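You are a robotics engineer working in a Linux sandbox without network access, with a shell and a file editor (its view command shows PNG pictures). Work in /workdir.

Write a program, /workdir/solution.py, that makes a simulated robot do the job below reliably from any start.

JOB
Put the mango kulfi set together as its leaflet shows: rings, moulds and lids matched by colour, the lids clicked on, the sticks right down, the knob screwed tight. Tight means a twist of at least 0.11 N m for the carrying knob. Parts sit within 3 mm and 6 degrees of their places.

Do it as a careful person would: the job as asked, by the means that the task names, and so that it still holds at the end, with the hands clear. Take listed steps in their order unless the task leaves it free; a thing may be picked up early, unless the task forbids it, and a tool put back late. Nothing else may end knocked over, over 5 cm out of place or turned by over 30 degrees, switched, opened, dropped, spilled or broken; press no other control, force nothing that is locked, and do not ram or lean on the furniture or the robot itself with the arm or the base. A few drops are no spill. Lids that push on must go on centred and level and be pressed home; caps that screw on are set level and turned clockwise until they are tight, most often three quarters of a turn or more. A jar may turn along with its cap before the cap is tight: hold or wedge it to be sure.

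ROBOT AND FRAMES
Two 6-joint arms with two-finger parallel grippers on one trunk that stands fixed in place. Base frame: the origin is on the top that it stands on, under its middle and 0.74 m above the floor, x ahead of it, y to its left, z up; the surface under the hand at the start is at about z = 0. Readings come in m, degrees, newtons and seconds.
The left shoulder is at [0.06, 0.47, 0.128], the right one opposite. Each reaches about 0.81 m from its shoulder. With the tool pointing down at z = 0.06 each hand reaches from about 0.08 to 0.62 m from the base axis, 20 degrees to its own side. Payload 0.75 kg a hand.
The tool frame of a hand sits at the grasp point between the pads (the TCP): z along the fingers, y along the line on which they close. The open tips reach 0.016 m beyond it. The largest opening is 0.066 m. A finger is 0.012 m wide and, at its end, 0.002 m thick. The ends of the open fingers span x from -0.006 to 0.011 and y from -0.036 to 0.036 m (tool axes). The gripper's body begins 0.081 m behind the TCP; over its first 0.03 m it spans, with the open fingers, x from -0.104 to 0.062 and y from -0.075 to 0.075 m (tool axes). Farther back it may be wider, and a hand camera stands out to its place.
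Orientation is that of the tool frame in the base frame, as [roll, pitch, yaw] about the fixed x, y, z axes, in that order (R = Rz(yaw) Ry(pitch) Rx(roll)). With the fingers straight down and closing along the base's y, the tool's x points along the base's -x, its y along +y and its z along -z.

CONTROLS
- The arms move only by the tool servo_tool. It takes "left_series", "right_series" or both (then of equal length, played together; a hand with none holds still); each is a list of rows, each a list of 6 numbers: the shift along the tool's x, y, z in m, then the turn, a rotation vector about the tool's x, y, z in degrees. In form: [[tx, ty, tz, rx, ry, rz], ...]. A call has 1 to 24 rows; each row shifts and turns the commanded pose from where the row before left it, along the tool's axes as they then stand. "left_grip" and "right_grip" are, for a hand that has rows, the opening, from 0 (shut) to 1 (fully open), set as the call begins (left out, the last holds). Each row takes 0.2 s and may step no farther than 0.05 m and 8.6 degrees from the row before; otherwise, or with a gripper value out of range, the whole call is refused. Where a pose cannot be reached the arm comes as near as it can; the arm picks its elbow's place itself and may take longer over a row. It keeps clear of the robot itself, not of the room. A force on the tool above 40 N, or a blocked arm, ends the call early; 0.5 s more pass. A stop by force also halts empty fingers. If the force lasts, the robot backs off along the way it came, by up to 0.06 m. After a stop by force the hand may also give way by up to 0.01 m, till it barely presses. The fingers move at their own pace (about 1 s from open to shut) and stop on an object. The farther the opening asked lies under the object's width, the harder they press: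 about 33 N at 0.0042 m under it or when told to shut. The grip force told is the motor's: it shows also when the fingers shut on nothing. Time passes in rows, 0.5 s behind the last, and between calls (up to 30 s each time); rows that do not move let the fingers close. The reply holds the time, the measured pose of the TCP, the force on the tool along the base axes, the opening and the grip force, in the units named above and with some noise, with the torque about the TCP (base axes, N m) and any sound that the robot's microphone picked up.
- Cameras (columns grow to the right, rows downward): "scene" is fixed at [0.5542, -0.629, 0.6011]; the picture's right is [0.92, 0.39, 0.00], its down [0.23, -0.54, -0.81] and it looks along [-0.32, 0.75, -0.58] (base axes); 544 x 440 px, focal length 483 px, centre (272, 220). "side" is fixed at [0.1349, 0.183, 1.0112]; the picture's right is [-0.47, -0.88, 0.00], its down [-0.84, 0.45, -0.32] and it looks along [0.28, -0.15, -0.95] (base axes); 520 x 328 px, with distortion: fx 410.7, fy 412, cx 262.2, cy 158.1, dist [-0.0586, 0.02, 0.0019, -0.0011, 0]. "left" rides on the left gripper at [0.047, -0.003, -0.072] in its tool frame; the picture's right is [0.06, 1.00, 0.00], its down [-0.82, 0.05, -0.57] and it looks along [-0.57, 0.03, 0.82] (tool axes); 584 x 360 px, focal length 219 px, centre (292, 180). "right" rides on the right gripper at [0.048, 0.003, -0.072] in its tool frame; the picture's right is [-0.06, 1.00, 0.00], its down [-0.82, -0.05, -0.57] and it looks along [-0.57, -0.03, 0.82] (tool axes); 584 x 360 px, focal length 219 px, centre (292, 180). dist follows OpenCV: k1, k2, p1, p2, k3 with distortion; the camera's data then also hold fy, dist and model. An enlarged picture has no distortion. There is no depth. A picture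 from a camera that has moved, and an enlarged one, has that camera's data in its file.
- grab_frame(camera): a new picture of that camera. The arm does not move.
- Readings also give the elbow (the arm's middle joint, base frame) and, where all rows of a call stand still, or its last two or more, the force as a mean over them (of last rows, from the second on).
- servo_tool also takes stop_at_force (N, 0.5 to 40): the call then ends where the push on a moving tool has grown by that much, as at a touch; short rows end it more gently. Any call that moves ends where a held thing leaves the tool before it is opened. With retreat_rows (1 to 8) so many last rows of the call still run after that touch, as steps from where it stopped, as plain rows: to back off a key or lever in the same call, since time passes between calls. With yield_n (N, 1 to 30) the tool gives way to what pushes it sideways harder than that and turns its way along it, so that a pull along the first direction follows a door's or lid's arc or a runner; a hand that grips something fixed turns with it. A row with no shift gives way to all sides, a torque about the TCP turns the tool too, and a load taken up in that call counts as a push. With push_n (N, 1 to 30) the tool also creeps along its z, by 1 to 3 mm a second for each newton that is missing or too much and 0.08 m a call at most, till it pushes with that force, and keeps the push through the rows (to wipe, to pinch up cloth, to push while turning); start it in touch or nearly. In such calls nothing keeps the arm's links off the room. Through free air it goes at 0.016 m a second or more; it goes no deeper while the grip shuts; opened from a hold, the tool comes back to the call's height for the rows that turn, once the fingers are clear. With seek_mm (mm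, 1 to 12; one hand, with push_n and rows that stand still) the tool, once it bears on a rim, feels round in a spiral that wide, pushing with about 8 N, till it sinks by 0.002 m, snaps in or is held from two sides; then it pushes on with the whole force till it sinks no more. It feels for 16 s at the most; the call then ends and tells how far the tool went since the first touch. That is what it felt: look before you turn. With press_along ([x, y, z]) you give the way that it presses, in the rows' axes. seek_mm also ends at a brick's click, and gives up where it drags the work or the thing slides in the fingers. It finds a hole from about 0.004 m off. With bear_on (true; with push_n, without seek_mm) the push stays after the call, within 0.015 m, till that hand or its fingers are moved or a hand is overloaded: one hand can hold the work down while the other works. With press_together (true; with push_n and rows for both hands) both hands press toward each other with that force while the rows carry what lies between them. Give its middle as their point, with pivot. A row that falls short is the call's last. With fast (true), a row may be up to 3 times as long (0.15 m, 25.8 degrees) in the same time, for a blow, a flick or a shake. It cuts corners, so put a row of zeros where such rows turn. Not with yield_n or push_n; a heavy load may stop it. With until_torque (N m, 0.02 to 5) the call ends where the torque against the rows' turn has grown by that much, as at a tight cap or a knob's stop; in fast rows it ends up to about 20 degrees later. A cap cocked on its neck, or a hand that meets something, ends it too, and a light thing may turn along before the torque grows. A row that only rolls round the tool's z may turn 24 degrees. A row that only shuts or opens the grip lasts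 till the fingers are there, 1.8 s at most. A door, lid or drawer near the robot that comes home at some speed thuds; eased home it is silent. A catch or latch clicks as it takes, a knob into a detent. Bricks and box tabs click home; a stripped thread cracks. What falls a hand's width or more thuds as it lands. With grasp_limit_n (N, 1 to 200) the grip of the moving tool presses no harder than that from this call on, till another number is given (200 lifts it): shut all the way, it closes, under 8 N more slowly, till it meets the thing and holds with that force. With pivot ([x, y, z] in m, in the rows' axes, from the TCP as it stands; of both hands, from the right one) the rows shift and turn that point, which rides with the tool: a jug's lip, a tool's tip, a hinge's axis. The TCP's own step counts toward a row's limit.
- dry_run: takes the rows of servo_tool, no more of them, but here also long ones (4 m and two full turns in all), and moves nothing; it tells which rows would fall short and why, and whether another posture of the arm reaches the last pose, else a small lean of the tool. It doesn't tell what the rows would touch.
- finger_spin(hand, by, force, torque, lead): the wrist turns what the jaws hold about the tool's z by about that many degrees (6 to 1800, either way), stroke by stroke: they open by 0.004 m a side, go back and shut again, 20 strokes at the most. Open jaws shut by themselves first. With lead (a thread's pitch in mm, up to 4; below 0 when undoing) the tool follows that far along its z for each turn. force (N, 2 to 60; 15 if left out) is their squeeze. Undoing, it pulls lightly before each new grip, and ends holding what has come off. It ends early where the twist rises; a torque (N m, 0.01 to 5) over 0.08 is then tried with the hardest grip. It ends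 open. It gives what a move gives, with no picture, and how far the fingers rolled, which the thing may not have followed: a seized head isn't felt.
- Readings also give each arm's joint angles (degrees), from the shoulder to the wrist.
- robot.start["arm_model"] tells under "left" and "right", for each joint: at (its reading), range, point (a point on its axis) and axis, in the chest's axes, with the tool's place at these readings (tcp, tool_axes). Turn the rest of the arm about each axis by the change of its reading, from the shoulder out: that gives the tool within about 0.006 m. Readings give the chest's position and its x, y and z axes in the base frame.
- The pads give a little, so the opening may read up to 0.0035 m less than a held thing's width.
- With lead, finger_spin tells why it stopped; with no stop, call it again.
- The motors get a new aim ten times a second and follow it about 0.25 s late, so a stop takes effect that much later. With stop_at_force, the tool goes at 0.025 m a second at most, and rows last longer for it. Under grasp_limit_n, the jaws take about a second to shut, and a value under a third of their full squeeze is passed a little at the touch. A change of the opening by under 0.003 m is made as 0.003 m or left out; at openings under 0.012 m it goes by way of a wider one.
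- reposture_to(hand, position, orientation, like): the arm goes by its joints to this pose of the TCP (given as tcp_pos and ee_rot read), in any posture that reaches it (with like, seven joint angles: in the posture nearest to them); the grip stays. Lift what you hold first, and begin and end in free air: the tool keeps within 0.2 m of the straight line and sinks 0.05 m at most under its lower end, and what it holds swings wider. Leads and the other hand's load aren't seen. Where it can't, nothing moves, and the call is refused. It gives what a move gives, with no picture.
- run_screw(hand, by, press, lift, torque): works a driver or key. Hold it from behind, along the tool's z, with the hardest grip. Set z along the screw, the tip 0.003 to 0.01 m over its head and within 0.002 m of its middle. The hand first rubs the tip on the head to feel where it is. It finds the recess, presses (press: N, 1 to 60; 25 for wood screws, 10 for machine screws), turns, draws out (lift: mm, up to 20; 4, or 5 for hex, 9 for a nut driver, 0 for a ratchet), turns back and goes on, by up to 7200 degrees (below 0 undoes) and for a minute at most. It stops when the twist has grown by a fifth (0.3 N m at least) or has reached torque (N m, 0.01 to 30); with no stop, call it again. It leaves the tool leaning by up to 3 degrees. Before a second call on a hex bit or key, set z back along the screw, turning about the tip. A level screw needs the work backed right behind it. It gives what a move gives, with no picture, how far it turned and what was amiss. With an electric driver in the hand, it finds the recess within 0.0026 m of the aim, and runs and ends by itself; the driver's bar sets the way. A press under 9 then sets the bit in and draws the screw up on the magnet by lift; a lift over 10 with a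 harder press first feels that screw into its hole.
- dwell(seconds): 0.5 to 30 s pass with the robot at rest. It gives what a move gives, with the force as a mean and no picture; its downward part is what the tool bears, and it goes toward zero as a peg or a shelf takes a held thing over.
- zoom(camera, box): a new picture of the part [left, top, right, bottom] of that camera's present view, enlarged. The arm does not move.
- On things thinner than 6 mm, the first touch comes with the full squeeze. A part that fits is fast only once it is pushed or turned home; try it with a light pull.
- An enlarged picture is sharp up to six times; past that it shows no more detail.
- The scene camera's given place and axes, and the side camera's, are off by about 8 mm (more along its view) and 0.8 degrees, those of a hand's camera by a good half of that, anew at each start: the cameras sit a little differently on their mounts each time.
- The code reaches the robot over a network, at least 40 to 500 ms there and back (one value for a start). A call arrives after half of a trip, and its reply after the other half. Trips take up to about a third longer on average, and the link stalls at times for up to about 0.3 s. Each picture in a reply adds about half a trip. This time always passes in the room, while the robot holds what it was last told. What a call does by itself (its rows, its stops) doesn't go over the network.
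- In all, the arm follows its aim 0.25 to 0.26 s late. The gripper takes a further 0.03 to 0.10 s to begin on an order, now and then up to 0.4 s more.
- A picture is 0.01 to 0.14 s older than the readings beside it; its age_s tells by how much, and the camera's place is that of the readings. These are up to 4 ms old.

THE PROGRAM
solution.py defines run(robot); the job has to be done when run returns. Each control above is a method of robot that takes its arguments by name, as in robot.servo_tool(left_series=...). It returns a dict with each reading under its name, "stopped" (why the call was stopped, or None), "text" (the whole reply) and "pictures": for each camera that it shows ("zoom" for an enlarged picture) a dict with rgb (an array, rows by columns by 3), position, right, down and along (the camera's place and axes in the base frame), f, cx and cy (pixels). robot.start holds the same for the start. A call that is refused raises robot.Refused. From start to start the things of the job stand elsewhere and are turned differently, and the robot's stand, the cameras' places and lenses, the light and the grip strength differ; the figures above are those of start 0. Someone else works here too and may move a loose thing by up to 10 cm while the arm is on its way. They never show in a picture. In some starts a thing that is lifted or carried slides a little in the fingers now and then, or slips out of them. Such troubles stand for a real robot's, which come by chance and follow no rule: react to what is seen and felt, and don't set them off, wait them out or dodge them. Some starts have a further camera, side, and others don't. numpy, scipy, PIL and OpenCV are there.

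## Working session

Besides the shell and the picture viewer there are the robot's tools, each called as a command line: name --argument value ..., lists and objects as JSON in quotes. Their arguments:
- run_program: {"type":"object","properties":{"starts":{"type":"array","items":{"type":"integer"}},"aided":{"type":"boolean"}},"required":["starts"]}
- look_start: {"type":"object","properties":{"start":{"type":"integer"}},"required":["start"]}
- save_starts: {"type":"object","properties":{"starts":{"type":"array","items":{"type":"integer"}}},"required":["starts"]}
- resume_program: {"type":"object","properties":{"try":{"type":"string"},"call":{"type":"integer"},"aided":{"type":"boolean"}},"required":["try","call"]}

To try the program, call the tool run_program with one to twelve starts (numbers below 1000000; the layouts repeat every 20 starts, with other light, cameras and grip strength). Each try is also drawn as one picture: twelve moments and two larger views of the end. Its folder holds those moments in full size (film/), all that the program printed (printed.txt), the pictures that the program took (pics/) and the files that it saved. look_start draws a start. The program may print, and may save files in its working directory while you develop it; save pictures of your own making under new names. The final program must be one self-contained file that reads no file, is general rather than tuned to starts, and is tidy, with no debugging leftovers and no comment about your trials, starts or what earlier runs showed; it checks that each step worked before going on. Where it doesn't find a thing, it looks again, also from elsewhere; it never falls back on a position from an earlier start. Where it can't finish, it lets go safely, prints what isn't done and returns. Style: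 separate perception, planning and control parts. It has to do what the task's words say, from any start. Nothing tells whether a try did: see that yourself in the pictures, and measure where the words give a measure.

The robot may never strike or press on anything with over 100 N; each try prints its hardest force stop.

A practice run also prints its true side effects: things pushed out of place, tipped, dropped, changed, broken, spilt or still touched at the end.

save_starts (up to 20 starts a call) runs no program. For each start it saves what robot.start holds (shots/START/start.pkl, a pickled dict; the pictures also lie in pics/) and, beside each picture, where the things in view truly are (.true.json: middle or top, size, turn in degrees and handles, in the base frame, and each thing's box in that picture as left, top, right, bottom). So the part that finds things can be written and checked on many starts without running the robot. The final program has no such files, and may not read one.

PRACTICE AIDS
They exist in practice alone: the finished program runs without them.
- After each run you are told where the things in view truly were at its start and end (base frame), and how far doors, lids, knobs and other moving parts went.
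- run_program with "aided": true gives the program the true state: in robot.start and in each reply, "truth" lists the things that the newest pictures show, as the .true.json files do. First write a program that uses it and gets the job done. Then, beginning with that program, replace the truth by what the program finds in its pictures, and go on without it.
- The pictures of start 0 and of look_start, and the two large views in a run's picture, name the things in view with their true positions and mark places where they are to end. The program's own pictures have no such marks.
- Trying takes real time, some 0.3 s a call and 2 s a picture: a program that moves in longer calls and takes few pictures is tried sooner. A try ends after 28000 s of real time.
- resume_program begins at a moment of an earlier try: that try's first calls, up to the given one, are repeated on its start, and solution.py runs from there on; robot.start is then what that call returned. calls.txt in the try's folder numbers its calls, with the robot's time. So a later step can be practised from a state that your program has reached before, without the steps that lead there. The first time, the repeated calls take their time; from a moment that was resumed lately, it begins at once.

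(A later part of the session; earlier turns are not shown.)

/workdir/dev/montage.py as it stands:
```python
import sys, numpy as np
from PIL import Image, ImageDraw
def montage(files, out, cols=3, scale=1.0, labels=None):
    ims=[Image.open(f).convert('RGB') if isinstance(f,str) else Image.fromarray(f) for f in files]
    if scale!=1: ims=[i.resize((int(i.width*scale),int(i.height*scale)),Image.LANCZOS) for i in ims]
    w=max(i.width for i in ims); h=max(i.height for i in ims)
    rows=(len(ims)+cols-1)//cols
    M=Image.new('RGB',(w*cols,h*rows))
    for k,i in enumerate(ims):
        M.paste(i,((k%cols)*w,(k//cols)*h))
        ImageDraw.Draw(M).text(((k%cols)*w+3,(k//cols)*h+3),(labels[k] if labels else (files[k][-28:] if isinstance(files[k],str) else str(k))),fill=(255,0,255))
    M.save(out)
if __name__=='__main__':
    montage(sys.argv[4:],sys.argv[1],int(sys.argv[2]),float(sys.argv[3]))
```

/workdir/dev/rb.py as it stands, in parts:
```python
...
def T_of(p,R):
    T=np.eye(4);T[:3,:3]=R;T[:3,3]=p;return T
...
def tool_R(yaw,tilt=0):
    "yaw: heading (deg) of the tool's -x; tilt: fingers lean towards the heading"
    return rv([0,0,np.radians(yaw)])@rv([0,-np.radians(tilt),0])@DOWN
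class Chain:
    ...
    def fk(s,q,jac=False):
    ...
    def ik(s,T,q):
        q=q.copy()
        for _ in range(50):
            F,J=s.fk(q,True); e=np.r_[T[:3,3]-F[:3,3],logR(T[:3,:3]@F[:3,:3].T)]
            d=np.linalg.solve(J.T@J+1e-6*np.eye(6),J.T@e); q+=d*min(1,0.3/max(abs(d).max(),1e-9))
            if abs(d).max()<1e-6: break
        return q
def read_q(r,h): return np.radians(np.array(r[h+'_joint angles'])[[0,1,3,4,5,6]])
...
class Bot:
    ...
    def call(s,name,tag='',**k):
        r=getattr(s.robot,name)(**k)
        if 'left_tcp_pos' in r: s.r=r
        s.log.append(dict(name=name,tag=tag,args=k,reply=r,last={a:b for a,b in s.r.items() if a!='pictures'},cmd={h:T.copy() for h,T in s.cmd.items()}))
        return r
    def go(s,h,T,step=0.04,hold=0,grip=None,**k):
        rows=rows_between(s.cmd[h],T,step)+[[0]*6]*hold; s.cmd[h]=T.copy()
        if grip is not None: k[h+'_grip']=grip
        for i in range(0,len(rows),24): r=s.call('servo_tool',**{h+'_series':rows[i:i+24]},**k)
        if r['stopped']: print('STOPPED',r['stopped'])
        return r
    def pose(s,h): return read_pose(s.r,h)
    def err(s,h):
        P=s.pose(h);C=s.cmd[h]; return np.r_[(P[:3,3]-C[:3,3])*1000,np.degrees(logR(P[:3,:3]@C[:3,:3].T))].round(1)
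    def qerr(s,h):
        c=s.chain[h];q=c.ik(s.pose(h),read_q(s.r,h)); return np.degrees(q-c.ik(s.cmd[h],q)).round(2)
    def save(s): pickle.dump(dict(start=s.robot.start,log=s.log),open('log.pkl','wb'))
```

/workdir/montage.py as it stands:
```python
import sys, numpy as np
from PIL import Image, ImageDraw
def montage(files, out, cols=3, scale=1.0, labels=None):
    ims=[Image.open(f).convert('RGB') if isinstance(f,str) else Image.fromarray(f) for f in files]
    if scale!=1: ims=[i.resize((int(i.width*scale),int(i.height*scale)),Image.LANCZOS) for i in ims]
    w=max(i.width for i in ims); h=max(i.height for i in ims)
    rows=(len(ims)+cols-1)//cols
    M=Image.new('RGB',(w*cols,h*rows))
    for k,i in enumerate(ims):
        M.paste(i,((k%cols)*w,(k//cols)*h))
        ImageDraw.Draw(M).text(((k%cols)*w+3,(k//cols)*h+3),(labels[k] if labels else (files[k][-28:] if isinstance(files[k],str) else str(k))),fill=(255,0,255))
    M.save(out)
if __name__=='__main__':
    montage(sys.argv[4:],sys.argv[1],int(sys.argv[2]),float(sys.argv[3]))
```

```bash
cd /workdir; cat src/30_picture.py src/40_world.py
```

```text
# ======================================================================================
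# Perception: pictures
# ======================================================================================

def ramp(values, low, high):
    return np.clip((values - low) / (high - low), 0, 1)


def sample(image, pixels):
    """Bilinear samples of an image at an array of (column, row) places."""
    flat = pixels.reshape(-1, 2).astype(np.float32)
    grid = np.resize(flat, (len(flat) // 1024 + 1, 1024, 2))
    values = cv2.remap(image, grid, None, cv2.INTER_LINEAR, borderMode=cv2.BORDER_CONSTANT)
    return values.reshape(-1, *image.shape[2:])[:len(flat)].reshape(pixels.shape[:-1] + image.shape[2:])


class Picture:
    """One picture of a hand's camera, with the joints and the opening at which it was taken."""

    def __init__(self, shot, hand, joints, opening):
        self.hand, self.joints, self.opening = hand, joints, opening
        self.focal, self.centre = shot["f"], np.array([shot["cx"], shot["cy"]]) - 0.5
        self.image = cv2.GaussianBlur(shot["rgb"].astype(np.float32), (0, 0), 0.7)
        self.clear = np.ones(self.image.shape[:2], np.float32)
        self.grain = self._edge_directions()
        self.colours = self._colour_maps()

    def _edge_directions(self):
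        """The edge direction as a doubled angle, fading where there is no clear edge."""
        across, down = (cv2.Sobel(np.sqrt(self.image), cv2.CV_32F, dx, 1 - dx) / 8 for dx in (1, 0))
        xx, yy, xy = (cv2.GaussianBlur((a * b).sum(axis=2), (0, 0), 1.0)
                      for a, b in ((across, across), (down, down), (across, down)))
        return np.dstack([xx - yy, 2 * xy]) / (xx + yy + 0.03)[..., None]

    def _colour_maps(self):
        """For each colour, how well every pixel matches it, from 0 to 1."""
        top, bottom = self.image.max(axis=2), self.image.min(axis=2)
        neutral = (bottom > 0.72 * top) & (top > 65) & (top < 235)
        cast = np.median(self.image[neutral], axis=0) if neutral.sum() > 500 else np.full(3, 120.0)
        balanced = (self.image * (cast.mean() / cast) ** 0.7 / 255).astype(np.float32)
        hue, chroma, value = cv2.split(cv2.cvtColor(balanced, cv2.COLOR_RGB2HSV))
        value = value * 255 / np.percentile(top[:len(top) // 2], 50)

        def tone(middle, width, least):
            return ramp(-abs((hue - middle + 180) % 360 - 180), -1.5 * width, -0.7 * width) \
                * ramp(chroma, least, least + 0.15) * ramp(value, 0.2, 0.35)

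        pale = ramp(-chroma, -0.35, -0.2)
        return {"red": tone(0, 10, 0.25), "yellow": tone(48, 8, 0.35), "green": tone(130, 28, 0.15),
                "blue": tone(216, 16, 0.25), "bamboo": tone(35, 12, 0.25), "wood": tone(27, 11, 0.2),
                "white": pale * ramp(value, 0.7, 1.4), "grey": pale * ramp(-value, -1.1, -0.5),
                "black": ramp(-value, -0.75, -0.35), "steel": pale}

    def project(self, points):
        """Pixels of points that are given in the camera's frame."""
        return self.centre + self.focal * points[..., :2] / np.maximum(points[..., 2:], 1e-3)

    def trace(self, frame, rows):
        """Pixels and outward picture normals of edge rows, given the frame that takes them to the camera."""
        pixels = self.project(carry(frame, rows[:, :3]))
        along = unit(self.project(carry(frame, rows[:, :3] + 1e-4 * rows[:, 3:6])) - pixels)
        normals = along[:, ::-1] * [1, -1]
        outward = self.project(carry(frame, rows[:, :3] + 1e-4 * rows[:, 6:9])) - pixels
        return pixels, normals * np.where((normals * outward).sum(axis=1) < 0, -1, 1)[:, None]

    def mask_fingers(self, tool_to_camera):
        """Leave out the border and what the fingers cover."""
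        covered = np.zeros(self.clear.shape, np.uint8)
        for side in (1, -1):
            for hull in FINGER_HULLS:
                corners = self.project(carry(tool_to_camera, finger_points(hull, self.opening, side)))
                cv2.fillConvexPoly(covered, cv2.convexHull(corners.round().astype(np.int32)), 1)
        covered[[0, -1]] = covered[:, [0, -1]] = 1
        self.clear = (cv2.distanceTransform(1 - covered, cv2.DIST_L2, 3) > 2 + self.focal / 150).astype(np.float32)

    def likeness(self, pixels, normals, outline, colour):
        """Per edge sample: how well an edge runs there, and how well it bounds a colour."""
        grain = sample(self.grain, pixels)
        edge = grain[..., 0] * (normals[:, 0] ** 2 - normals[:, 1] ** 2) + grain[..., 1] * 2 * normals.prod(axis=1)
        inside, outside = (sample(self.colours[colour], pixels + side * normals) for side in (-1.5, 2.5))
        return edge, inside - 0.7 * outside * outline

    def find_edges(self, pixels, normals, reach):
        """The offset along each normal to the likeliest edge within reach, and that edge's contrast."""
        offsets = np.arange(-reach - 1, reach + 1.01, 0.5)
        line = pixels[:, None] + offsets[:, None] * normals[:, None]
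        beside = (normals[:, ::-1] * [1, -1])[:, None]
        shades = sum(sample(self.image, line + side * beside) for side in (-1, 0, 1)) / 3
        contrast = np.linalg.norm(shades[:, 2:] - shades[:, :-2], axis=2)
        before, here, after = contrast[:, :-2], contrast[:, 1:-1], contrast[:, 2:]
        merit = ((here >= before) & (here > after)) * np.minimum(here, 30) * np.exp(-(offsets[2:-2] / reach) ** 2)
        best = np.arange(len(pixels)), merit.argmax(axis=1)
        fine = 0.25 * (before - after)[best] / np.minimum((before - 2 * here + after)[best], -1e-6)
        return offsets[2:-2][best[1]] + np.clip(fine, -0.5, 0.5), here[best] * (merit[best] > 0)


# ======================================================================================
# Perception: the joint estimate of the arms' errors and the parts' poses
# ======================================================================================

ARM_DOUBT = {"mount": spread(3, 0.5), "joints": np.array([1, 1, 1, 3, 3, 3]) * DEG,
             "slop": spread(0.3, 0.1), "eye": spread(7, 0.5)}
ON_TABLE = spread((20, 20, 0), 0)
FOUND = 0.3  # the least score of a detection
SUPPORTED = 0.5  # the least share of a part's visible edges that a picture has to confirm


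class Belief:
    """A Gaussian over named groups of six small displacements."""

    def __init__(self):
        self.slots, self.mean, self.cov = {}, np.zeros(0), np.zeros((0, 0))

    def __getitem__(self, key):
        return self.mean[self.slots[key]]

    def copy(self):
        twin = Belief()
        twin.slots, twin.mean, twin.cov = dict(self.slots), self.mean.copy(), self.cov.copy()
        return twin

    def reset(self, key, doubt, value=0.0):
        if key not in self.slots:
            self.slots[key] = slice(len(self.mean), len(self.mean) + 6)
            self.mean, self.cov = np.pad(self.mean, (0, 6)), np.pad(self.cov, (0, 6))
        slot = self.slots[key]
        self.mean[slot] = value
        self.cov[slot] = self.cov[:, slot] = 0
        self.cov[slot, slot] = np.diag(doubt ** 2)

    def blur(self, key, doubt):
        self.cov[self.slots[key], self.slots[key]] += np.diag(doubt ** 2)


class Match:
    """Points of a part (or, with no part, of the fingers) and the edges at which a picture shows them."""

    def __init__(self, thing, picture, frame, rows, reach):
        pixels, self.normals = picture.trace(frame, rows)
        offsets, contrast = picture.find_edges(pixels, self.normals, reach)
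        self.thing, self.picture, self.points = thing, picture, rows[:, :3]
        self.pixels = pixels + offsets[:, None] * self.normals
        self.weights = ramp(contrast, 3, 20) * np.where(rows[:, 9] > 0, 1.0, 0.6)
        self.support = np.mean((abs(offsets) < 1 + picture.focal / 600) & (contrast > 5))

    def misfit(self, frame):
        return ((self.picture.project(carry(frame, self.points)) - self.pixels) * self.normals).sum(axis=1)


class World:
    """Where the hands and the parts truly are. Frames come with their twists per unknown."""

    def __init__(self, start):
        self.belief, self.things = Belief(), []
        self.chains = {hand: Chain(start, hand) for hand in HANDS}
        self.joints, self.eyes = {}, {}
        for hand in HANDS:
            shot = start["pictures"][hand]
            axes = Rotation.from_matrix(np.column_stack([shot["right"], shot["down"], shot["along"]])).as_matrix()
            self.eyes[hand] = inverse(read_pose(start, hand)) @ pose(shot["position"], axes)
            for name, doubt in ARM_DOUBT.items():
                self.belief.reset((hand, name), doubt)

    # ---- frames

    def _nudged(self, frame, twists, key, about=(0, 0, 0)):
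        frame, value = frame @ pose(about), self.belief[key]
        axes, frame = frame[:3, :3], frame @ pose(value[:3], rotation(value[3:]))
        twist = np.block([[axes, np.cross(frame[:3, 3], axes.T).T], [np.zeros((3, 3)), axes]])
        return frame @ pose(-np.array(about)), {**twists, key: twist}

    def _mount(self, hand):
        return self._nudged(np.eye(4), {}, (hand, "mount"), self.chains[hand].shoulder)

    def _frame(self, owner):
        if owner is None:
            return np.eye(4), {}
        if isinstance(owner, Thing):
            frame, twists = self._frame(owner.parent)
            return self._nudged(frame @ owner.seat, twists, owner, owner.pivot * UP)
        mount, twists = self._mount(owner)
        tool, points, axes = self.chains[owner].screws(self.joints[owner] + self.belief[owner, "joints"])
        points, axes = carry(mount, points), axes @ mount[:3, :3].T
        twists[owner, "joints"] = np.vstack([np.cross(points, axes).T, axes.T])
        return self._nudged(mount @ tool, twists, (owner, "slop"))

    def _camera(self, hand):
        frame, twists = self._nudged(*self._frame(hand), (hand, "eye"))
        return frame @ self.eyes[hand], twists

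    def pose_of(self, owner):
        """The true pose of a hand's tool or of a part."""
        return self._frame(owner)[0]

    def camera(self, hand):
        return self._camera(hand)[0]

    def joints_for(self, hand, goal, near):
        """The joint readings at which a hand's tool truly has a pose."""
        slop, offsets = self.belief[hand, "slop"], self.belief[hand, "joints"]
        nominal = inverse(self._mount(hand)[0]) @ goal @ inverse(pose(slop[:3], rotation(slop[3:])))
        return self.chains[hand].solve(nominal, near + offsets) - offsets

    def put(self, thing, parent, frame, doubt, pivot=0.0):
        """Note that a part is at about a pose, and what it moves with from now on."""
        thing.seat, thing.parent, thing.pivot = inverse(self.pose_of(parent)) @ frame, parent, pivot
        self.belief.reset(thing, doubt)
        if thing not in self.things:
            self.things.append(thing)

    def loosen(self, thing, doubt, pivot=0.0):
        self.put(thing, thing.parent, self.pose_of(thing), doubt, pivot)

    def forget(self, thing):
        if thing in self.things:
            self.things.remove(thing)

    # ---- fitting to pictures

    def begin(self, pictures):
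        """Make ready to read the pictures that a hand has just taken."""
        hand = pictures[0].hand
        self.belief.reset((hand, "slop"), ARM_DOUBT["slop"])
        for name in ("mount", "joints"):
            self.belief.blur((hand, name), 0.02 * ARM_DOUBT[name])
        for picture in pictures:
            picture.mask_fingers(inverse(self.camera(hand)) @ self.pose_of(hand))

    def visible_edges(self, picture):
        """For each part in view: the frame from it to the camera, and the rows of its visible edges."""
        to_camera = inverse(self.camera(picture.hand))
        frames = {thing: to_camera @ self.pose_of(thing) for thing in self.things}
        owners, rows = [], []
        for thing, frame in frames.items():
            eye = inverse(frame)[:3, 3]
            for solid in (solid for solid in thing.solids if solid.colour):
                found = solid.edges(eye, max(0.8 * MM, 4 * np.linalg.norm(solid.middle - eye) / picture.focal))
                points = carry(frame, found[:, :3])
                rows.append(found[(points[:, 2] > 0.03) & (sample(picture.clear, picture.project(points)) > 0.5)])
                owners += [self.things.index(thing)] * len(rows[-1])
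        if not owners:
            return {}
        owners, rows = np.array(owners), np.concatenate(rows)
        points = rows[:, :3] + 0.3 * MM * rows[:, 6:9]
        for index, frame in enumerate(frames.values()):
            points[owners == index] = carry(frame, points[owners == index])
        shown = np.ones(len(rows), bool)
        for thing, frame in frames.items():
            back = inverse(frame)
            for solid in thing.solids:
                shown &= ~solid.hides(back[:3, 3], carry(back, points))
        return {thing: (frame, rows[shown & (owners == index)]) for index, (thing, frame) in enumerate(frames.items())
                if np.sum(shown & (owners == index)) >= 12}

    def _matches(self, pictures, reach, things, fingers):
        matches = []
        for picture in pictures:
            seen = {thing: edges for thing, edges in self.visible_edges(picture).items() if thing in things}
            if fingers:
                seen[None] = (inverse(self.camera(picture.hand)) @ self.pose_of(picture.hand),
                              finger_edges(picture.opening))
            scale = (picture.focal / pictures[0].focal) ** 0.7
            matches += [Match(thing, picture, frame, rows, round(reach * scale)) for thing, (frame, rows) in seen.items()]
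        return matches

    def _solve(self, matches, prior, tolerances):
        """Robust Gauss-Newton steps, one per tolerance (pixels), from the present mean."""
        belief, known = self.belief, np.linalg.inv(prior.cov)
        for tolerance in tolerances:
            normal, pull = known.copy(), known @ (prior.mean - belief.mean)
            for match in matches:
                camera, moves = self._camera(match.picture.hand)
                frame, twists = self._frame(match.thing or match.picture.hand)
                misfit = match.misfit(inverse(camera) @ frame)
                points = carry(frame, match.points)
                x, y, depth = carry(inverse(camera), points).T
                slant = -(match.normals[:, 0] * x + match.normals[:, 1] * y) / depth
                slope = (np.column_stack([match.normals, slant]) * (match.picture.focal / depth)[:, None]) \
                    @ camera[:3, :3].T
                motion = np.zeros((6, len(belief.mean)))
                for sign, group in ((1, twists), (-1, moves)):
                    for key, twist in group.items():
                        motion[:, belief.slots[key]] += sign * twist
                wrench = np.hstack([slope, np.cross(points, slope)])
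                weights = match.weights / (1 + (misfit / tolerance) ** 2) / max(1.0, tolerance)
                normal += motion.T @ (wrench.T @ (wrench * weights[:, None])) @ motion
                pull -= motion.T @ (wrench.T @ (weights * misfit))
            belief.mean = belief.mean + np.linalg.solve(normal, pull)
        cov = np.linalg.inv(normal)
        belief.cov = (cov + cov.T) / 2

    def track(self, pictures, things=None, fingers=False, reaches=(5, 3, 2, 2)):
        """Fit the estimate to the edges in pictures of one hand; returns the matches that hold."""
        prior, things = self.belief.copy(), self.things if things is None else things
        for reach in reaches:
            self._solve(self._matches(pictures, reach, things, fingers), prior, [reach / 4] * 3)
        matches = [match for match in self._matches(pictures, 2, things, fingers) if match.support > SUPPORTED]
        self._solve(matches, prior, [0.5] * 2)
        return matches

    def fuse(self, matches, prior):
        """Refit settled matches under an earlier belief; parts that then disagree have been moved."""
        fitted = self.belief.mean.copy()
        parts = [match.thing for match in matches if match.thing and match.thing.parent is None]
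        while True:
            self.belief.mean = fitted.copy()
            self._solve(matches, prior, [50, 10, 3, 1, 0.5, 0.5])
            change = self.belief.mean - prior.mean
            misfits = {match.thing: np.median(abs(match.misfit(
                inverse(self.camera(match.picture.hand)) @ self.pose_of(match.thing))))
                for match in matches if match.thing in parts}
            if not parts or (max(misfits.values()) < 0.8 and change @ np.linalg.solve(prior.cov, change) < 150):
                return
            moved = max(parts, key=misfits.get)
            parts = [thing for thing in parts if thing is not moved]
            prior.reset(moved, doubt_on_table(moved), fitted[prior.slots[moved]])

    # ---- detection

    def find_fingers(self, picture):
        """Find how the camera sits on its hand, by the open fingertips."""
        hand, rows = picture.hand, finger_edges(picture.opening)
        frame = inverse(self.eyes[hand])
        _, normals = picture.trace(frame, rows)
        steps = np.arange(-16, 16.1, 1.0) * MM
        shifts = np.stack(np.meshgrid(steps, steps, steps), axis=-1).reshape(-1, 3)
        edge, colour = picture.likeness(picture.project(carry(frame, rows[:, :3] - shifts[:, None])),
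                                        normals, 1.0, "black")
        best = shifts[(edge + colour).mean(axis=1).argmax()]
        self.belief.reset((hand, "eye"), ARM_DOUBT["eye"], np.r_[best, 0, 0, 0])
        return bool(self.track([picture], things=[], fingers=True))

    def score_map(self, picture, solids, frame, xs, ys):
        """How well a picture shows some solids at a frame that is shifted to each place of a grid."""
        camera = self.camera(picture.hand)
        scores, tile = np.zeros((len(xs), len(ys))), max(1, int(30 * MM / (xs[1] - xs[0])))
        for i in range(0, len(xs), tile):
            for j in range(0, len(ys), tile):
                places = np.stack(np.meshgrid(xs[i:i + tile], ys[j:j + tile], [0], indexing="ij"), axis=-1)[:, :, 0]
                middle = places.mean(axis=(0, 1))
                to_camera = inverse(camera) @ pose(middle) @ frame
                eye, centre = inverse(to_camera)[:3, 3], carry(to_camera, solids[0].middle)
                if centre[2] < 0.04 or abs(picture.project(centre) - picture.centre).max() > 1.6 * picture.focal:
                    continue
                total = seen = count = 0
                for solid in (solid for solid in solids if solid.colour):
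                    rows = solid.edges(eye, max(4 * MM, 4 * np.linalg.norm(centre) / picture.focal))
                    for other in solids:
                        rows = rows[~other.hides(eye, rows[:, :3] + 0.3 * MM * rows[:, 6:9])]
                    pixels = picture.project(carry(to_camera, rows[:, :3])
                                             + ((places - middle) @ camera[:3, :3])[:, :, None])
                    edge, colour = picture.likeness(pixels, picture.trace(to_camera, rows)[1], rows[:, 9], solid.colour)
                    clear = sample(picture.clear, pixels)
                    total = total + np.stack([(edge * clear).sum(axis=-1), (colour * clear).sum(axis=-1)])
                    seen, count = seen + clear.sum(axis=-1), count + len(rows)
                means = np.maximum(total / np.maximum(seen, 0.75 * count + 1), 0)
                scores[i:i + tile, j:j + tile] = np.sqrt(means[0] * means[1])
        return scores

    def grid(self, picture, centre, radius):
        step = 1.3 * np.linalg.norm(self.camera(picture.hand)[:3, 3] - centre) / picture.focal
        offsets = np.arange(-radius, radius + step, step)
        return centre[0] + offsets, centre[1] + offsets

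    def find_upright(self, picture, thing, centre, radius, count=1):
        """The best places, with their scores, where a part stands on a tray near a centre."""
        xs, ys = self.grid(picture, centre, radius)
        scores = self.score_map(picture, thing.solids, pose(TRAY_FLOOR * UP), xs, ys)
        found = []
        for _ in range(count):
            i, j = np.unravel_index(scores.argmax(), scores.shape)
            if scores[i, j] > FOUND:
                found.append((pose((xs[i], ys[j], TRAY_FLOOR)), scores[i, j]))
            scores[np.hypot(xs[:, None] - xs[i], ys - ys[j]) < 25 * MM] = 0
        return found

    def find_stand(self, picture, stand, centre, radius):
        """The stand's pose near a centre, from its coloured rings and what they hold, or None."""
        xs, ys = self.grid(picture, centre, radius + RING_CIRCLE)
        step, maps = xs[1] - xs[0], {}
        to_stand = inverse(self.pose_of(stand)) if stand in self.things else None
        for colour in RING_COLOURS:
            solids = [Solid("ring", colour)] + [
                Solid(thing.kind, colour, (to_stand @ self.pose_of(thing))[2, 3] * UP) for thing in self.things
                if thing.colour == colour and isinstance(thing.parent, Thing)]
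            maps[colour] = self.score_map(picture, solids, np.eye(4), xs, ys)
        slack = int(5 * MM / step) + 1
        widened = {colour: ndimage.maximum_filter(scores, 2 * slack + 1) for colour, scores in maps.items()}
        best = (0, None, None)
        for yaw in np.arange(0, 360, 4) * DEG:
            total = sum(ndimage.shift(widened[colour], -(rotation(yaw * UP) @ ring_place(colour))[:2] / step, order=0)
                        for colour in RING_COLOURS)
            if total.max() > best[0]:
                best = (total.max(), yaw, np.unravel_index(total.argmax(), total.shape))
        if best[0] < 3 * FOUND:
            return None
        model, seen, weights = [], [], []
        for colour in RING_COLOURS:
            place = np.array([xs[best[2][0]], ys[best[2][1]], 0]) + rotation(best[1] * UP) @ ring_place(colour)
            scores = maps[colour] * (np.maximum(abs(xs[:, None] - place[0]), abs(ys - place[1])) < (slack + 1) * step)
            i, j = np.unravel_index(scores.argmax(), scores.shape)
            model.append(complex(*ring_place(colour)[:2]))
            seen.append(complex(xs[i], ys[j]))
            weights.append(scores[i, j] ** 4)
        model, seen, weights = np.array(model), np.array(seen), np.array(weights) / np.sum(weights)
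        yaw = np.angle(weights @ ((seen - weights @ seen) * np.conj(model - weights @ model)))
        middle = weights @ (seen - model * np.exp(1j * yaw))
        return pose((middle.real, middle.imag, 0), rotation(yaw * UP))


def doubt_on_table(thing):
    return spread((20, 20, 0), (0, 0, 10)) if thing.kind == "stand" else ON_TABLE


def read_pose(reply, hand):
    return pose(reply[f"{hand}_tcp_pos"], Rotation.from_euler("xyz", reply[f"{hand}_ee_rot"], degrees=True).as_matrix())
```

```bash
cd /workdir; cat dev/lib.py dev/rb.py dev/t3.py solution.py; cat shots/0/pics/*left*.true.json | head -150
```

```text
"dev: loads the src parts into one namespace"
import glob,sys,pickle,json,time
sys.path.insert(0,'/workdir/dev')
for _f in sorted(glob.glob('/workdir/src/[0-9]*.py')): exec(compile(open(_f).read(),_f,'exec'))
from montage import montage
np.set_printoptions(precision=3,suppress=True,linewidth=170)
def overlay(world,pic,sc=1,rgb=None):
    im=np.clip(pic.image,0,255).astype(np.uint8); im[pic.clear<.5]=im[pic.clear<.5]//2+np.array([0,0,60],np.uint8)
    im=cv2.resize(im,None,fx=sc,fy=sc,interpolation=cv2.INTER_CUBIC)
    for t,(fr,rows) in world.visible_edges(pic).items():
        uv=np.round((pic.trace(fr,rows)[0]+.5)*sc-.5).astype(int)
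        for (a,b),k in zip(uv,rows[:,9]): im[b:b+1+(sc>1),a:a+1+(sc>1)]=(255,0,255) if k else (0,255,255)
    return im
def truth(s):
    T={}
    for c in ['scene','left','right','side']:
        for t in json.load(open(f'/workdir/shots/{s}/pics/000_{c}.true.json'))['things']: T[(t['name'],tuple(t['centre']))]=t
    return list(T.values())
import numpy as np, pickle
from scipy.spatial.transform import Rotation as Rot
np.set_printoptions(precision=4,suppress=True,linewidth=160)
def T_of(p,R):
    T=np.eye(4);T[:3,:3]=R;T[:3,3]=p;return T
def rv(v): return Rot.from_rotvec(v).as_matrix()
def logR(R): return Rot.from_matrix(R).as_rotvec()
def read_pose(r,h): return T_of(r[h+'_tcp_pos'],Rot.from_euler('xyz',r[h+'_ee_rot'],degrees=True).as_matrix())
DOWN=np.diag([-1.,1,-1])
def tool_R(yaw,tilt=0):
    "yaw: heading (deg) of the tool's -x; tilt: fingers lean towards the heading"
    return rv([0,0,np.radians(yaw)])@rv([0,-np.radians(tilt),0])@DOWN
class Chain:
    def __init__(s,start,h):
        m=start['arm_model'][h]; idx=[0,1,3,4,5,6]; c=np.array(start['chest position'])
        s.q0=np.radians(np.array(m['at'])[idx]); s.pt=np.array(m['point'])[idx]+c
        s.ax=np.array(m['axis'])[idx]; s.ax/=np.linalg.norm(s.ax,axis=1)[:,None]
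        s.lim=np.radians(np.array(m['range'])[idx])
        s.T0=T_of(np.array(m['tcp'])+c,Rot.from_matrix(np.array(m['tool_axes']).T).as_matrix())
    def fk(s,q,jac=False):
        T=np.eye(4);A=[];P=[]
        for i in range(6):
            A.append(T[:3,:3]@s.ax[i]);P.append(T[:3,:3]@s.pt[i]+T[:3,3])
            R=rv(s.ax[i]*(q[i]-s.q0[i])); T=T@T_of(s.pt[i]-R@s.pt[i],R)
        T=T@s.T0
        if not jac: return T
        A=np.array(A);P=np.array(P)
        return T,np.vstack([np.cross(A,T[:3,3]-P).T,A.T])
    def ik(s,T,q):
        q=q.copy()
        for _ in range(50):
            F,J=s.fk(q,True); e=np.r_[T[:3,3]-F[:3,3],logR(T[:3,:3]@F[:3,:3].T)]
            d=np.linalg.solve(J.T@J+1e-6*np.eye(6),J.T@e); q+=d*min(1,0.3/max(abs(d).max(),1e-9))
            if abs(d).max()<1e-6: break
        return q
def read_q(r,h): return np.radians(np.array(r[h+'_joint angles'])[[0,1,3,4,5,6]])
def rows_between(A,B,step=0.04,turn=8.0,n=None):
    d=B[:3,3]-A[:3,3]; w=logR(A[:3,:3].T@B[:3,:3])
    n=n or max(1,int(np.ceil(np.linalg.norm(d)/step)),int(np.ceil(np.degrees(np.linalg.norm(w))/turn)))
    return [[*((A[:3,:3]@rv(w*k/n)).T@d/n).tolist(),*np.degrees(w/n).tolist()] for k in range(n)]
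class Bot:
    def __init__(s,robot):
        s.robot=robot; s.r=robot.start; s.log=[]
        s.cmd={h:read_pose(s.r,h) for h in('left','right')}
        s.chain={h:Chain(robot.start,h) for h in s.cmd} if 'arm_model' in robot.start else None
    def call(s,name,tag='',**k):
        r=getattr(s.robot,name)(**k)
        if 'left_tcp_pos' in r: s.r=r
        s.log.append(dict(name=name,tag=tag,args=k,reply=r,last={a:b for a,b in s.r.items() if a!='pictures'},cmd={h:T.copy() for h,T in s.cmd.items()}))
        return r
    def go(s,h,T,step=0.04,hold=0,grip=None,**k):
        rows=rows_between(s.cmd[h],T,step)+[[0]*6]*hold; s.cmd[h]=T.copy()
        if grip is not None: k[h+'_grip']=grip
        for i in range(0,len(rows),24): r=s.call('servo_tool',**{h+'_series':rows[i:i+24]},**k)
        if r['stopped']: print('STOPPED',r['stopped'])
        return r
    def pose(s,h): return read_pose(s.r,h)
    def err(s,h):
        P=s.pose(h);C=s.cmd[h]; return np.r_[(P[:3,3]-C[:3,3])*1000,np.degrees(logR(P[:3,:3]@C[:3,:3].T))].round(1)
    def qerr(s,h):
        c=s.chain[h];q=c.ik(s.pose(h),read_q(s.r,h)); return np.degrees(q-c.ik(s.cmd[h],q)).round(2)
    def save(s): pickle.dump(dict(start=s.robot.start,log=s.log),open('log.pkl','wb'))
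from lib import *
ims=[]
for s in range(20):
    st=pickle.load(open(f'shots/{s}/start.pkl','rb')); w=World(st); stand=Thing('stand','steel','stand'); out=f'{s} '
    for h in HANDS:
        ch=w.chains[h]; w.joints[h]=ch.solve(read_pose(st,h),ch.zero)
    for h in HANDS:
        t0=time.time(); p=Picture(st['pictures'][h],h,w.joints[h],st[h+'_opening']); ok=w.find_fingers(p); w.begin([p])
        out+=f'{h} {ok} eye {(w.belief[h,"eye"][:3]*1000).round(1)} '
        if h=='left':
            T=w.find_stand(p,stand,np.array([.36,.05,.08]),.12)
            if T is not None:
                w.put(stand,None,T,doubt_on_table(stand)); m=w.track([p],fingers=True,reaches=(6,5,3,2,2)); out+=f'stand {w.pose_of(stand)[:2,3]} sup {[round(x.support,2) for x in m]} t={time.time()-t0:.1f} '
            ims.append(overlay(w,p))
    print(out)
montage([ims[i] for i in(1,5,9,10,12,14,16,18,19)],'view/m1.png',3)
import sys,time; sys.path.insert(0,'/workdir/dev')
from rb import *
def run(robot):
    b=Bot(robot)
    def view(h,p,yaw,tilt=0,zoom=None,grip=None):
        b.go(h,T_of(p,tool_R(yaw,tilt)),hold=2,grip=grip)
        b.call('grab_frame',tag=h,camera=h)
        for z in zoom or []: b.call('zoom',tag=h,camera=h,box=z)
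        print(len(b.log),h,p,yaw,tilt,b.err(h))
    b.go('right',T_of([0.25,-0.42,0.25],tool_R(20)))
    h='left'
    view(h,[0.3,0.1,0.2],0); view(h,[0.3,0.1,0.14],0,zoom=[[142,0,442,185]]); view(h,[0.33,0.12,0.14],-45); view(h,[0.37,0.075,0.13],-45,zoom=[[142,0,442,185]])
    view(h,[0.37,0.12,0.16],-90); view(h,[0.28,0.16,0.16],-45,20); view(h,[0.25,0.1,0.2],-20,15); view(h,[0.2,0.1,0.15],-10,20); view(h,[0.2,0.08,0.1],0,40,zoom=[[192,110,392,240]])
    view(h,[0.2,0.08,0.1],0,40,grip=0.0,zoom=[[242,130,342,200]]);view(h,[0.2,0.08,0.1],0,40,grip=0.5);view(h,[0.2,0.08,0.2],0,10,grip=1)
    view(h,[0.3,0.3,0.22],0); view(h,[0.34,0.32,0.17],0); view(h,[0.36,0.32,0.13],-20,zoom=[[142,0,442,185]]); view(h,[0.4,0.33,0.14],-45); view(h,[0.28,0.36,0.14],-20,20); 
    view(h,[0.27,0.32,0.13],0,zoom=[[202,0,382,111]]);view(h,[0.25,0.32,0.2],0)
    b.go(h,T_of([0.25,0.42,0.25],tool_R(-20)))
    b.call('zoom',camera='scene',box=[280,190,380,290]); b.call('zoom',camera='scene',box=[290,145,380,215]); b.call('zoom',camera='scene',box=[340,140,430,220])
    b.call('grab_frame',camera='side');b.call('grab_frame',camera='scene')
    h='right'
    view(h,[0.3,-0.2,0.22],0); view(h,[0.28,-0.2,0.12],0,zoom=[[142,0,442,185]]); view(h,[0.3,-0.2,0.09],30); view(h,[0.27,-0.18,0.08],60,zoom=[[142,0,442,185]]); view(h,[0.25,-0.25,0.12],40,20)
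    view(h,[0.35,-0.2,0.17],0,10); view(h,[0.42,-0.2,0.17],40,10);view(h,[0.32,-0.2,0.14],0,35,zoom=[[142,60,442,245]])
    view(h,[0.3,-0.05,0.18],60,15); view(h,[0.33,0.0,0.17],60,25); view(h,[0.2,0.0,0.2],30,15); view(h,[0.18,0.03,0.15],20,10); view(h,[0.18,0.03,0.22],45,20)
    b.save()
{"time_s": 0.0, "things": [{"name": "kulfi stand", "centre": [0.371, 0.075, 0.047], "size": [0.172, 0.172, 0.094], "yaw": 80.0, "tilt": 0, "foot_top_z": [0.0, 0.094], "box": [175, 24, 322, 182]}, {"name": "red kulfi mould", "centre": [0.449, 0.324, 0.045], "size": [0.045, 0.045, 0.082], "yaw": -89.0, "tilt": 0, "foot_top_z": [0.004, 0.086], "box": [405, 162, 451, 193]}, {"name": "yellow kulfi mould", "centre": [0.359, 0.363, 0.045], "size": [0.045, 0.045, 0.082], "yaw": -89.0, "tilt": 0, "foot_top_z": [0.004, 0.086], "box": [458, 106, 525, 149]}, {"name": "green kulfi mould", "centre": [0.448, 0.404, 0.045], "size": [0.045, 0.045, 0.082], "yaw": -89.0, "tilt": 0, "foot_top_z": [0.004, 0.086], "box": [452, 165, 506, 207]}, {"name": "blue kulfi mould", "centre": [0.45, 0.244, 0.045], "size": [0.045, 0.045, 0.082], "yaw": -89.0, "tilt": 0, "foot_top_z": [0.004, 0.086]}, {"name": "white kulfi mould", "centre": [0.36, 0.283, 0.045], "size": [0.045, 0.045, 0.082], "yaw": -89.0, "tilt": 0, "foot_top_z": [0.004, 0.086], "box": [403, 101, 458, 145]}, {"name": "bamboo stick", "centre": [0.433, -0.113, 0.069], "size": [0.006, 0.006, 0.13], "yaw": -97.0, "tilt": 0, "foot_top_z": [0.004, 0.134], "box": [51, 140, 120, 188]}, {"name": "bamboo stick", "centre": [0.428, -0.158, 0.069], "size": [0.006, 0.006, 0.13], "yaw": -97.0, "tilt": 0, "foot_top_z": [0.004, 0.134], "box": [0, 133, 82, 181]}, {"name": "bamboo stick", "centre": [0.422, -0.202, 0.069], "size": [0.006, 0.006, 0.13], "yaw": -97.0, "tilt":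 0, "foot_top_z": [0.004, 0.134], "box": [0, 126, 43, 149]}, {"name": "bamboo stick", "centre": [0.416, -0.247, 0.069], "size": [0.006, 0.006, 0.13], "yaw": -97.0, "tilt": 0, "foot_top_z": [0.004, 0.134]}, {"name": "bamboo stick", "centre": [0.411, -0.291, 0.069], "size": [0.006, 0.006, 0.13], "yaw": -97.0, "tilt": 0, "foot_top_z": [0.004, 0.134]}, {"name": "red mould lid", "centre": [0.318, -0.27, 0.015], "size": [0.045, 0.045, 0.022], "yaw": -97.0, "tilt": 0, "foot_top_z": [0.004, 0.026]}, {"name": "yellow mould lid", "centre": [0.338, -0.111, 0.015], "size": [0.045, 0.045, 0.022], "yaw": -97.0, "tilt": 0, "foot_top_z": [0.004, 0.026], "box": [74, 37, 126, 82]}, {"name": "green mould lid", "centre": [0.248, -0.14, 0.015], "size": [0.045, 0.045, 0.022], "yaw": -97.0, "tilt": 0, "foot_top_z": [0.004, 0.026]}, {"name": "blue mould lid", "centre": [0.328, -0.19, 0.015], "size": [0.045, 0.045, 0.022], "yaw": -97.0, "tilt": 0, "foot_top_z": [0.004, 0.026], "box": [0, 18, 53, 66]}, {"name": "white mould lid", "centre": [0.238, -0.219, 0.015], "size": [0.045, 0.045, 0.022], "yaw": -97.0, "tilt": 0, "foot_top_z": [0.004, 0.026]}]}
```

```bash
cd /workdir; ls start0/pics runs/005_start0 runs/005_start0/pics | head -100; python3 montage.py view/m.png 2 1 start0/pics/000_scene.png start0/pics/000_side.png start0/pics/000_left.png start0/pics/000_right.png
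```

```text
runs/005_start0:
calls.txt
film
film.png
log.pkl
pics
printed.txt
solution.py

runs/005_start0/pics:
000_left.json
000_left.png
000_right.json
000_right.png
000_scene.json
000_scene.png
000_side.json
000_side.png
003_left.json
003_left.png
005_left.json
005_left.png
006_zoom.json
006_zoom.png
009_left.json
009_left.png
011_left.json
011_left.png
012_zoom.json
012_zoom.png
014_left.json
014_left.png
017_left.json
017_left.png
019_left.json
019_left.png
021_left.json
021_left.png
023_left.json
023_left.png
024_zoom.json
024_zoom.png
027_left.json
027_left.png
028_zoom.json
028_zoom.png
030_left.json
030_left.png
032_left.json
032_left.png
035_left.json
035_left.png
037_left.json
037_left.png
039_left.json
039_left.png
040_zoom.json
040_zoom.png
042_left.json
042_left.png
045_left.json
045_left.png
047_left.json
047_left.png
048_zoom.json
048_zoom.png
050_left.json
050_left.png
052_zoom.json
052_zoom.png
053_zoom.json
053_zoom.png
054_zoom.json
054_zoom.png
055_side.json
055_side.png
056_scene.json
056_scene.png
058_right.json
058_right.png
060_right.json
060_right.png
061_zoom.json
061_zoom.png
064_right.json
064_right.png
066_right.json
066_right.png
067_zoom.json
067_zoom.png
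069_right.json
069_right.png
072_right.json
072_right.png
074_right.json
074_right.png
076_right.json
076_right.png
077_zoom.json
077_zoom.png
```

View /workdir/start0/pics/000_scene.png

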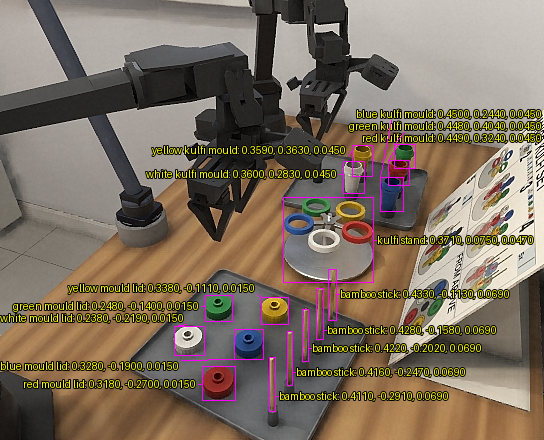

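```bash
cd /workdir; cat > solution.py <<'E'
import sys,time; sys.path.insert(0,'/workdir/dev')
from rb import *
def run(robot):
    b=Bot(robot); h='left'; ch=b.chain[h]
    np.set_printoptions(precision=2,suppress=True,linewidth=160)
    b.go('right',T_of([0.25,-0.42,0.25],tool_R(20)))
    def q(): return ch.ik(b.pose(h),read_q(b.r,h))
    b.go(h,T_of([0.19,0.03,0.12],tool_R(-60,10)),hold=2,grip=0)
    print('lag',-b.qerr(h))
    for k in range(3):
        b.call('dwell',seconds=[.5,3,10][k]); print('dwell lag',-b.qerr(h),b.r['left_contact_force'])
    c=ch.ik(b.cmd[h],q()); q0=q()
    for d in [.3]*6+[-.3]*9+[.3]*3:
        c=c+np.radians(d); b.go(h,ch.fk(c)); print(d,'q',np.degrees(q()-q0),'lag',-b.qerr(h),b.r['left_contact_force'],round(b.r['clock'],2))
    b.go(h,T_of([0.19,0.03,0.05],tool_R(-60,10)),hold=2)
    for z in np.arange(0.04,-0.012,-0.003):
        r=b.go(h,T_of([0.19,0.03,z],tool_R(-60,10)),hold=2); print(round(z,3),b.r['left_tcp_pos'],'lag',-b.qerr(h),b.r['left_contact_force'],b.r['left_ft_torque'])
        if r['stopped']: break
    print(r['text'])
    b.go(h,T_of([0.19,0.03,0.05],tool_R(-60,10)),hold=2); print(b.err(h))
    r=b.go(h,T_of([0.19,0.03,0.0],tool_R(-60,10)),stop_at_force=4); print(r['text'])
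    b.cmd[h]=b.pose(h); r=b.go(h,T_of([0.19,0.03,0.05],tool_R(-60,10)),hold=2); print(b.err(h),-b.qerr(h))
    r=b.call('servo_tool',left_series=[[0]*6]*24,push_n=15); print(r['text'])
    r=b.call('dwell',seconds=1); print(r['text'])
    b.cmd[h]=b.pose(h); r=b.go(h,T_of([0.19,0.03,0.05],tool_R(-60,10)),hold=2); print(b.err(h),-b.qerr(h))
    b.save()
E
```

```text
(no output)
```

run_program --starts '[0]'

```text
start 0: the program ran to its end; ended at 66 s after 46 calls; force stops 1, the hardest at 44 N; side effects: none; picture: runs/006_start0/film.png
truly, at the start (base frame, m): kulfi stand middle [0.371, 0.075, 0.047], turned 80.0 degrees; red kulfi mould middle [0.449, 0.324, 0.045], turned -89.0 degrees; yellow kulfi mould middle [0.359, 0.363, 0.045], turned -89.0 degrees; green kulfi mould middle [0.448, 0.404, 0.045], turned -89.0 degrees; blue kulfi mould middle [0.45, 0.244, 0.045], turned -89.0 degrees; white kulfi mould middle [0.36, 0.283, 0.045], turned -89.0 degrees; bamboo stick middle [0.433, -0.113, 0.069], turned -97.0 degrees; bamboo stick middle [0.428, -0.158, 0.069], turned -97.0 degrees; bamboo stick middle [0.422, -0.202, 0.069], turned -97.0 degrees; bamboo stick middle [0.416, -0.247, 0.069], turned -97.0 degrees; bamboo stick middle [0.411, -0.291, 0.069], turned -97.0 degrees; red mould lid middle [0.318, -0.27, 0.015], turned -97.0 degrees; yellow mould lid middle [0.338, -0.111, 0.015], turned -97.0 degrees; green mould lid middle [0.248, -0.14, 0.015], turned -97.0 degrees; blue mould lid middle [0.328, -0.19, 0.015], turned -97.0 degrees; white mould lid middle [0.238, -0.219, 0.015], turned -97.0 degrees
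truly, at the end (base frame, m): kulfi stand middle [0.371, 0.075, 0.047], turned 80.0 degrees; red kulfi mould middle [0.449, 0.324, 0.045], turned -89.0 degrees; yellow kulfi mould middle [0.359, 0.363, 0.045], turned -89.0 degrees; green kulfi mould middle [0.448, 0.404, 0.045], turned -89.0 degrees; blue kulfi mould middle [0.45, 0.244, 0.045], turned -89.0 degrees; white kulfi mould middle [0.36, 0.283, 0.045], turned -89.0 degrees; bamboo stick middle [0.433, -0.113, 0.069], turned -97.0 degrees; bamboo stick middle [0.428, -0.158, 0.069], turned -97.0 degrees; bamboo stick middle [0.422, -0.202, 0.069], turned -97.0 degrees; bamboo stick middle [0.416, -0.247, 0.069], turned -97.0 degrees; bamboo stick middle [0.411, -0.291, 0.069], turned -97.0 degrees; red mould lid middle [0.318, -0.27, 0.015], turned -97.0 degrees; yellow mould lid middle [0.338, -0.111, 0.015], turned -97.0 degrees; green mould lid middle [0.248, -0.14, 0.015], turned -97.0 degrees; blue mould lid middle [0.328, -0.19, 0.015], turned -97.0 degrees; white mould lid middle [0.238, -0.219, 0.015], turned -97.0 degrees
t_torque: [0.12, 0.06, 0.02]
left_opening: 0.0
left_grasp_force: 0.2
left_joint angles: [74.7, 22.8, 0.0, 99.8, -3.8, 46.2, 17.0]
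left_elbow: [0.105, 0.305, 0.381]
right_tcp_pos: [0.2477, -0.42, 0.2512]
right_ee_rot: [179.7, 0.2, -160.4]
right_contact_force: [0.6, 0.8, 0.5]
right_ft_torque: [-0.03, 0.02, -0.01]
right_opening: 0.0661
right_grasp_force: 0.0
right_joint angles: [14.6, -31.1, 0.0, 114.4, 0.3, 96.7, -5.1]
right_elbow: [-0.0411, -0.4959, 0.416]
left joints allow a turn about the tool's z of: [190.0, -150.0]
chest position: [-0.0001, 0.0, 0.1279]
chest axes: [[1.0, 0.0, 0.0], [0.0, 1.0, 0.0], [0.0, 0.0, 1.0]]
stops so far: 1, the hardest at 44 N
[ -2.    5.2 -14.3   1.7   0.5  -0. ] [-0.05 -1.3  -0.82 -0.04  0.37 -0.01]
clock: 63.7
left_tcp_pos: [0.1926, 0.0258, 0.0153]
left_ee_rot: [180.0, 9.9, 119.9]
left_contact_force: [-4.2, 8.9, 13.6]
left_mean force: [-2.65, 7.31, 12.24]
left_ft_torque: [0.22, 0.1, 0.01]
left_opening: 0.0
left_grasp_force: 0.1
left_joint angles: [74.4, 24.7, 0.0, 98.5, -3.2, 47.4, 16.2]
left_elbow: [0.108, 0.297, 0.3761]
right_tcp_pos: [0.2477, -0.42, 0.2512]
right_ee_rot: [179.7, 0.2, -160.4]
right_contact_force: [0.2, -0.3, 0.5]
right_mean force: [0.4, 0.14, -0.02]
right_ft_torque: [-0.01, 0.02, 0.03]
right_opening: 0.0661
right_grasp_force: 0.0
right_joint angles: [14.6, -31.2, 0.0, 114.4, 0.3, 96.7, -5.1]
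right_elbow: [-0.0411, -0.4959, 0.416]
left joints allow a turn about the tool's z of: [190.0, -160.0]
chest position: [-0.0001, 0.0, 0.1279]
chest axes: [[1.0, 0.0, 0.0001], [0.0, 1.0, 0.0], [-0.0001, 0.0, 1.0]]
stops so far: 1, the hardest at 44 N
clock: 65.3
left_tcp_pos: [0.1926, 0.0258, 0.0153]
left_ee_rot: [180.0, 9.9, 119.9]
left_contact_force: [-2.4, 8.7, 14.0]
left_mean force: [-3.2, 9.11, 14.24]
left_ft_torque: [0.22, 0.11, 0.02]
left_opening: 0.0
left_grasp_force: 0.0
left_joint angles: [74.4, 24.7, 0.0, 98.4, -3.2, 47.4, 16.2]
left_elbow: [0.108, 0.297, 0.3761]
right_tcp_pos: [0.2477, -0.42, 0.2512]
right_ee_rot: [179.7, 0.2, -160.4]
right_contact_force: [0.0, -0.8, -0.5]
right_mean force: [0.17, 0.17, 0.0]
right_ft_torque: [0.0, -0.01, -0.04]
right_opening: 0.0661
right_grasp_force: 0.1
right_joint angles: [14.6, -31.2, 0.0, 114.4, 0.3, 96.7, -5.1]
right_elbow: [-0.0411, -0.4959, 0.416]
chest position: [-0.0001, 0.0, 0.1279]
chest axes: [[1.0, 0.0, 0.0001], [0.0, 1.0, 0.0], [-0.0001, 0.0, 1.0]]
stops so far: 1, the hardest at 44 N
[  0.7   2.5 -20.2   1.4   0.4  -0.1] [ 0.17 -2.25 -0.59  0.04  1.39  0.22]
```

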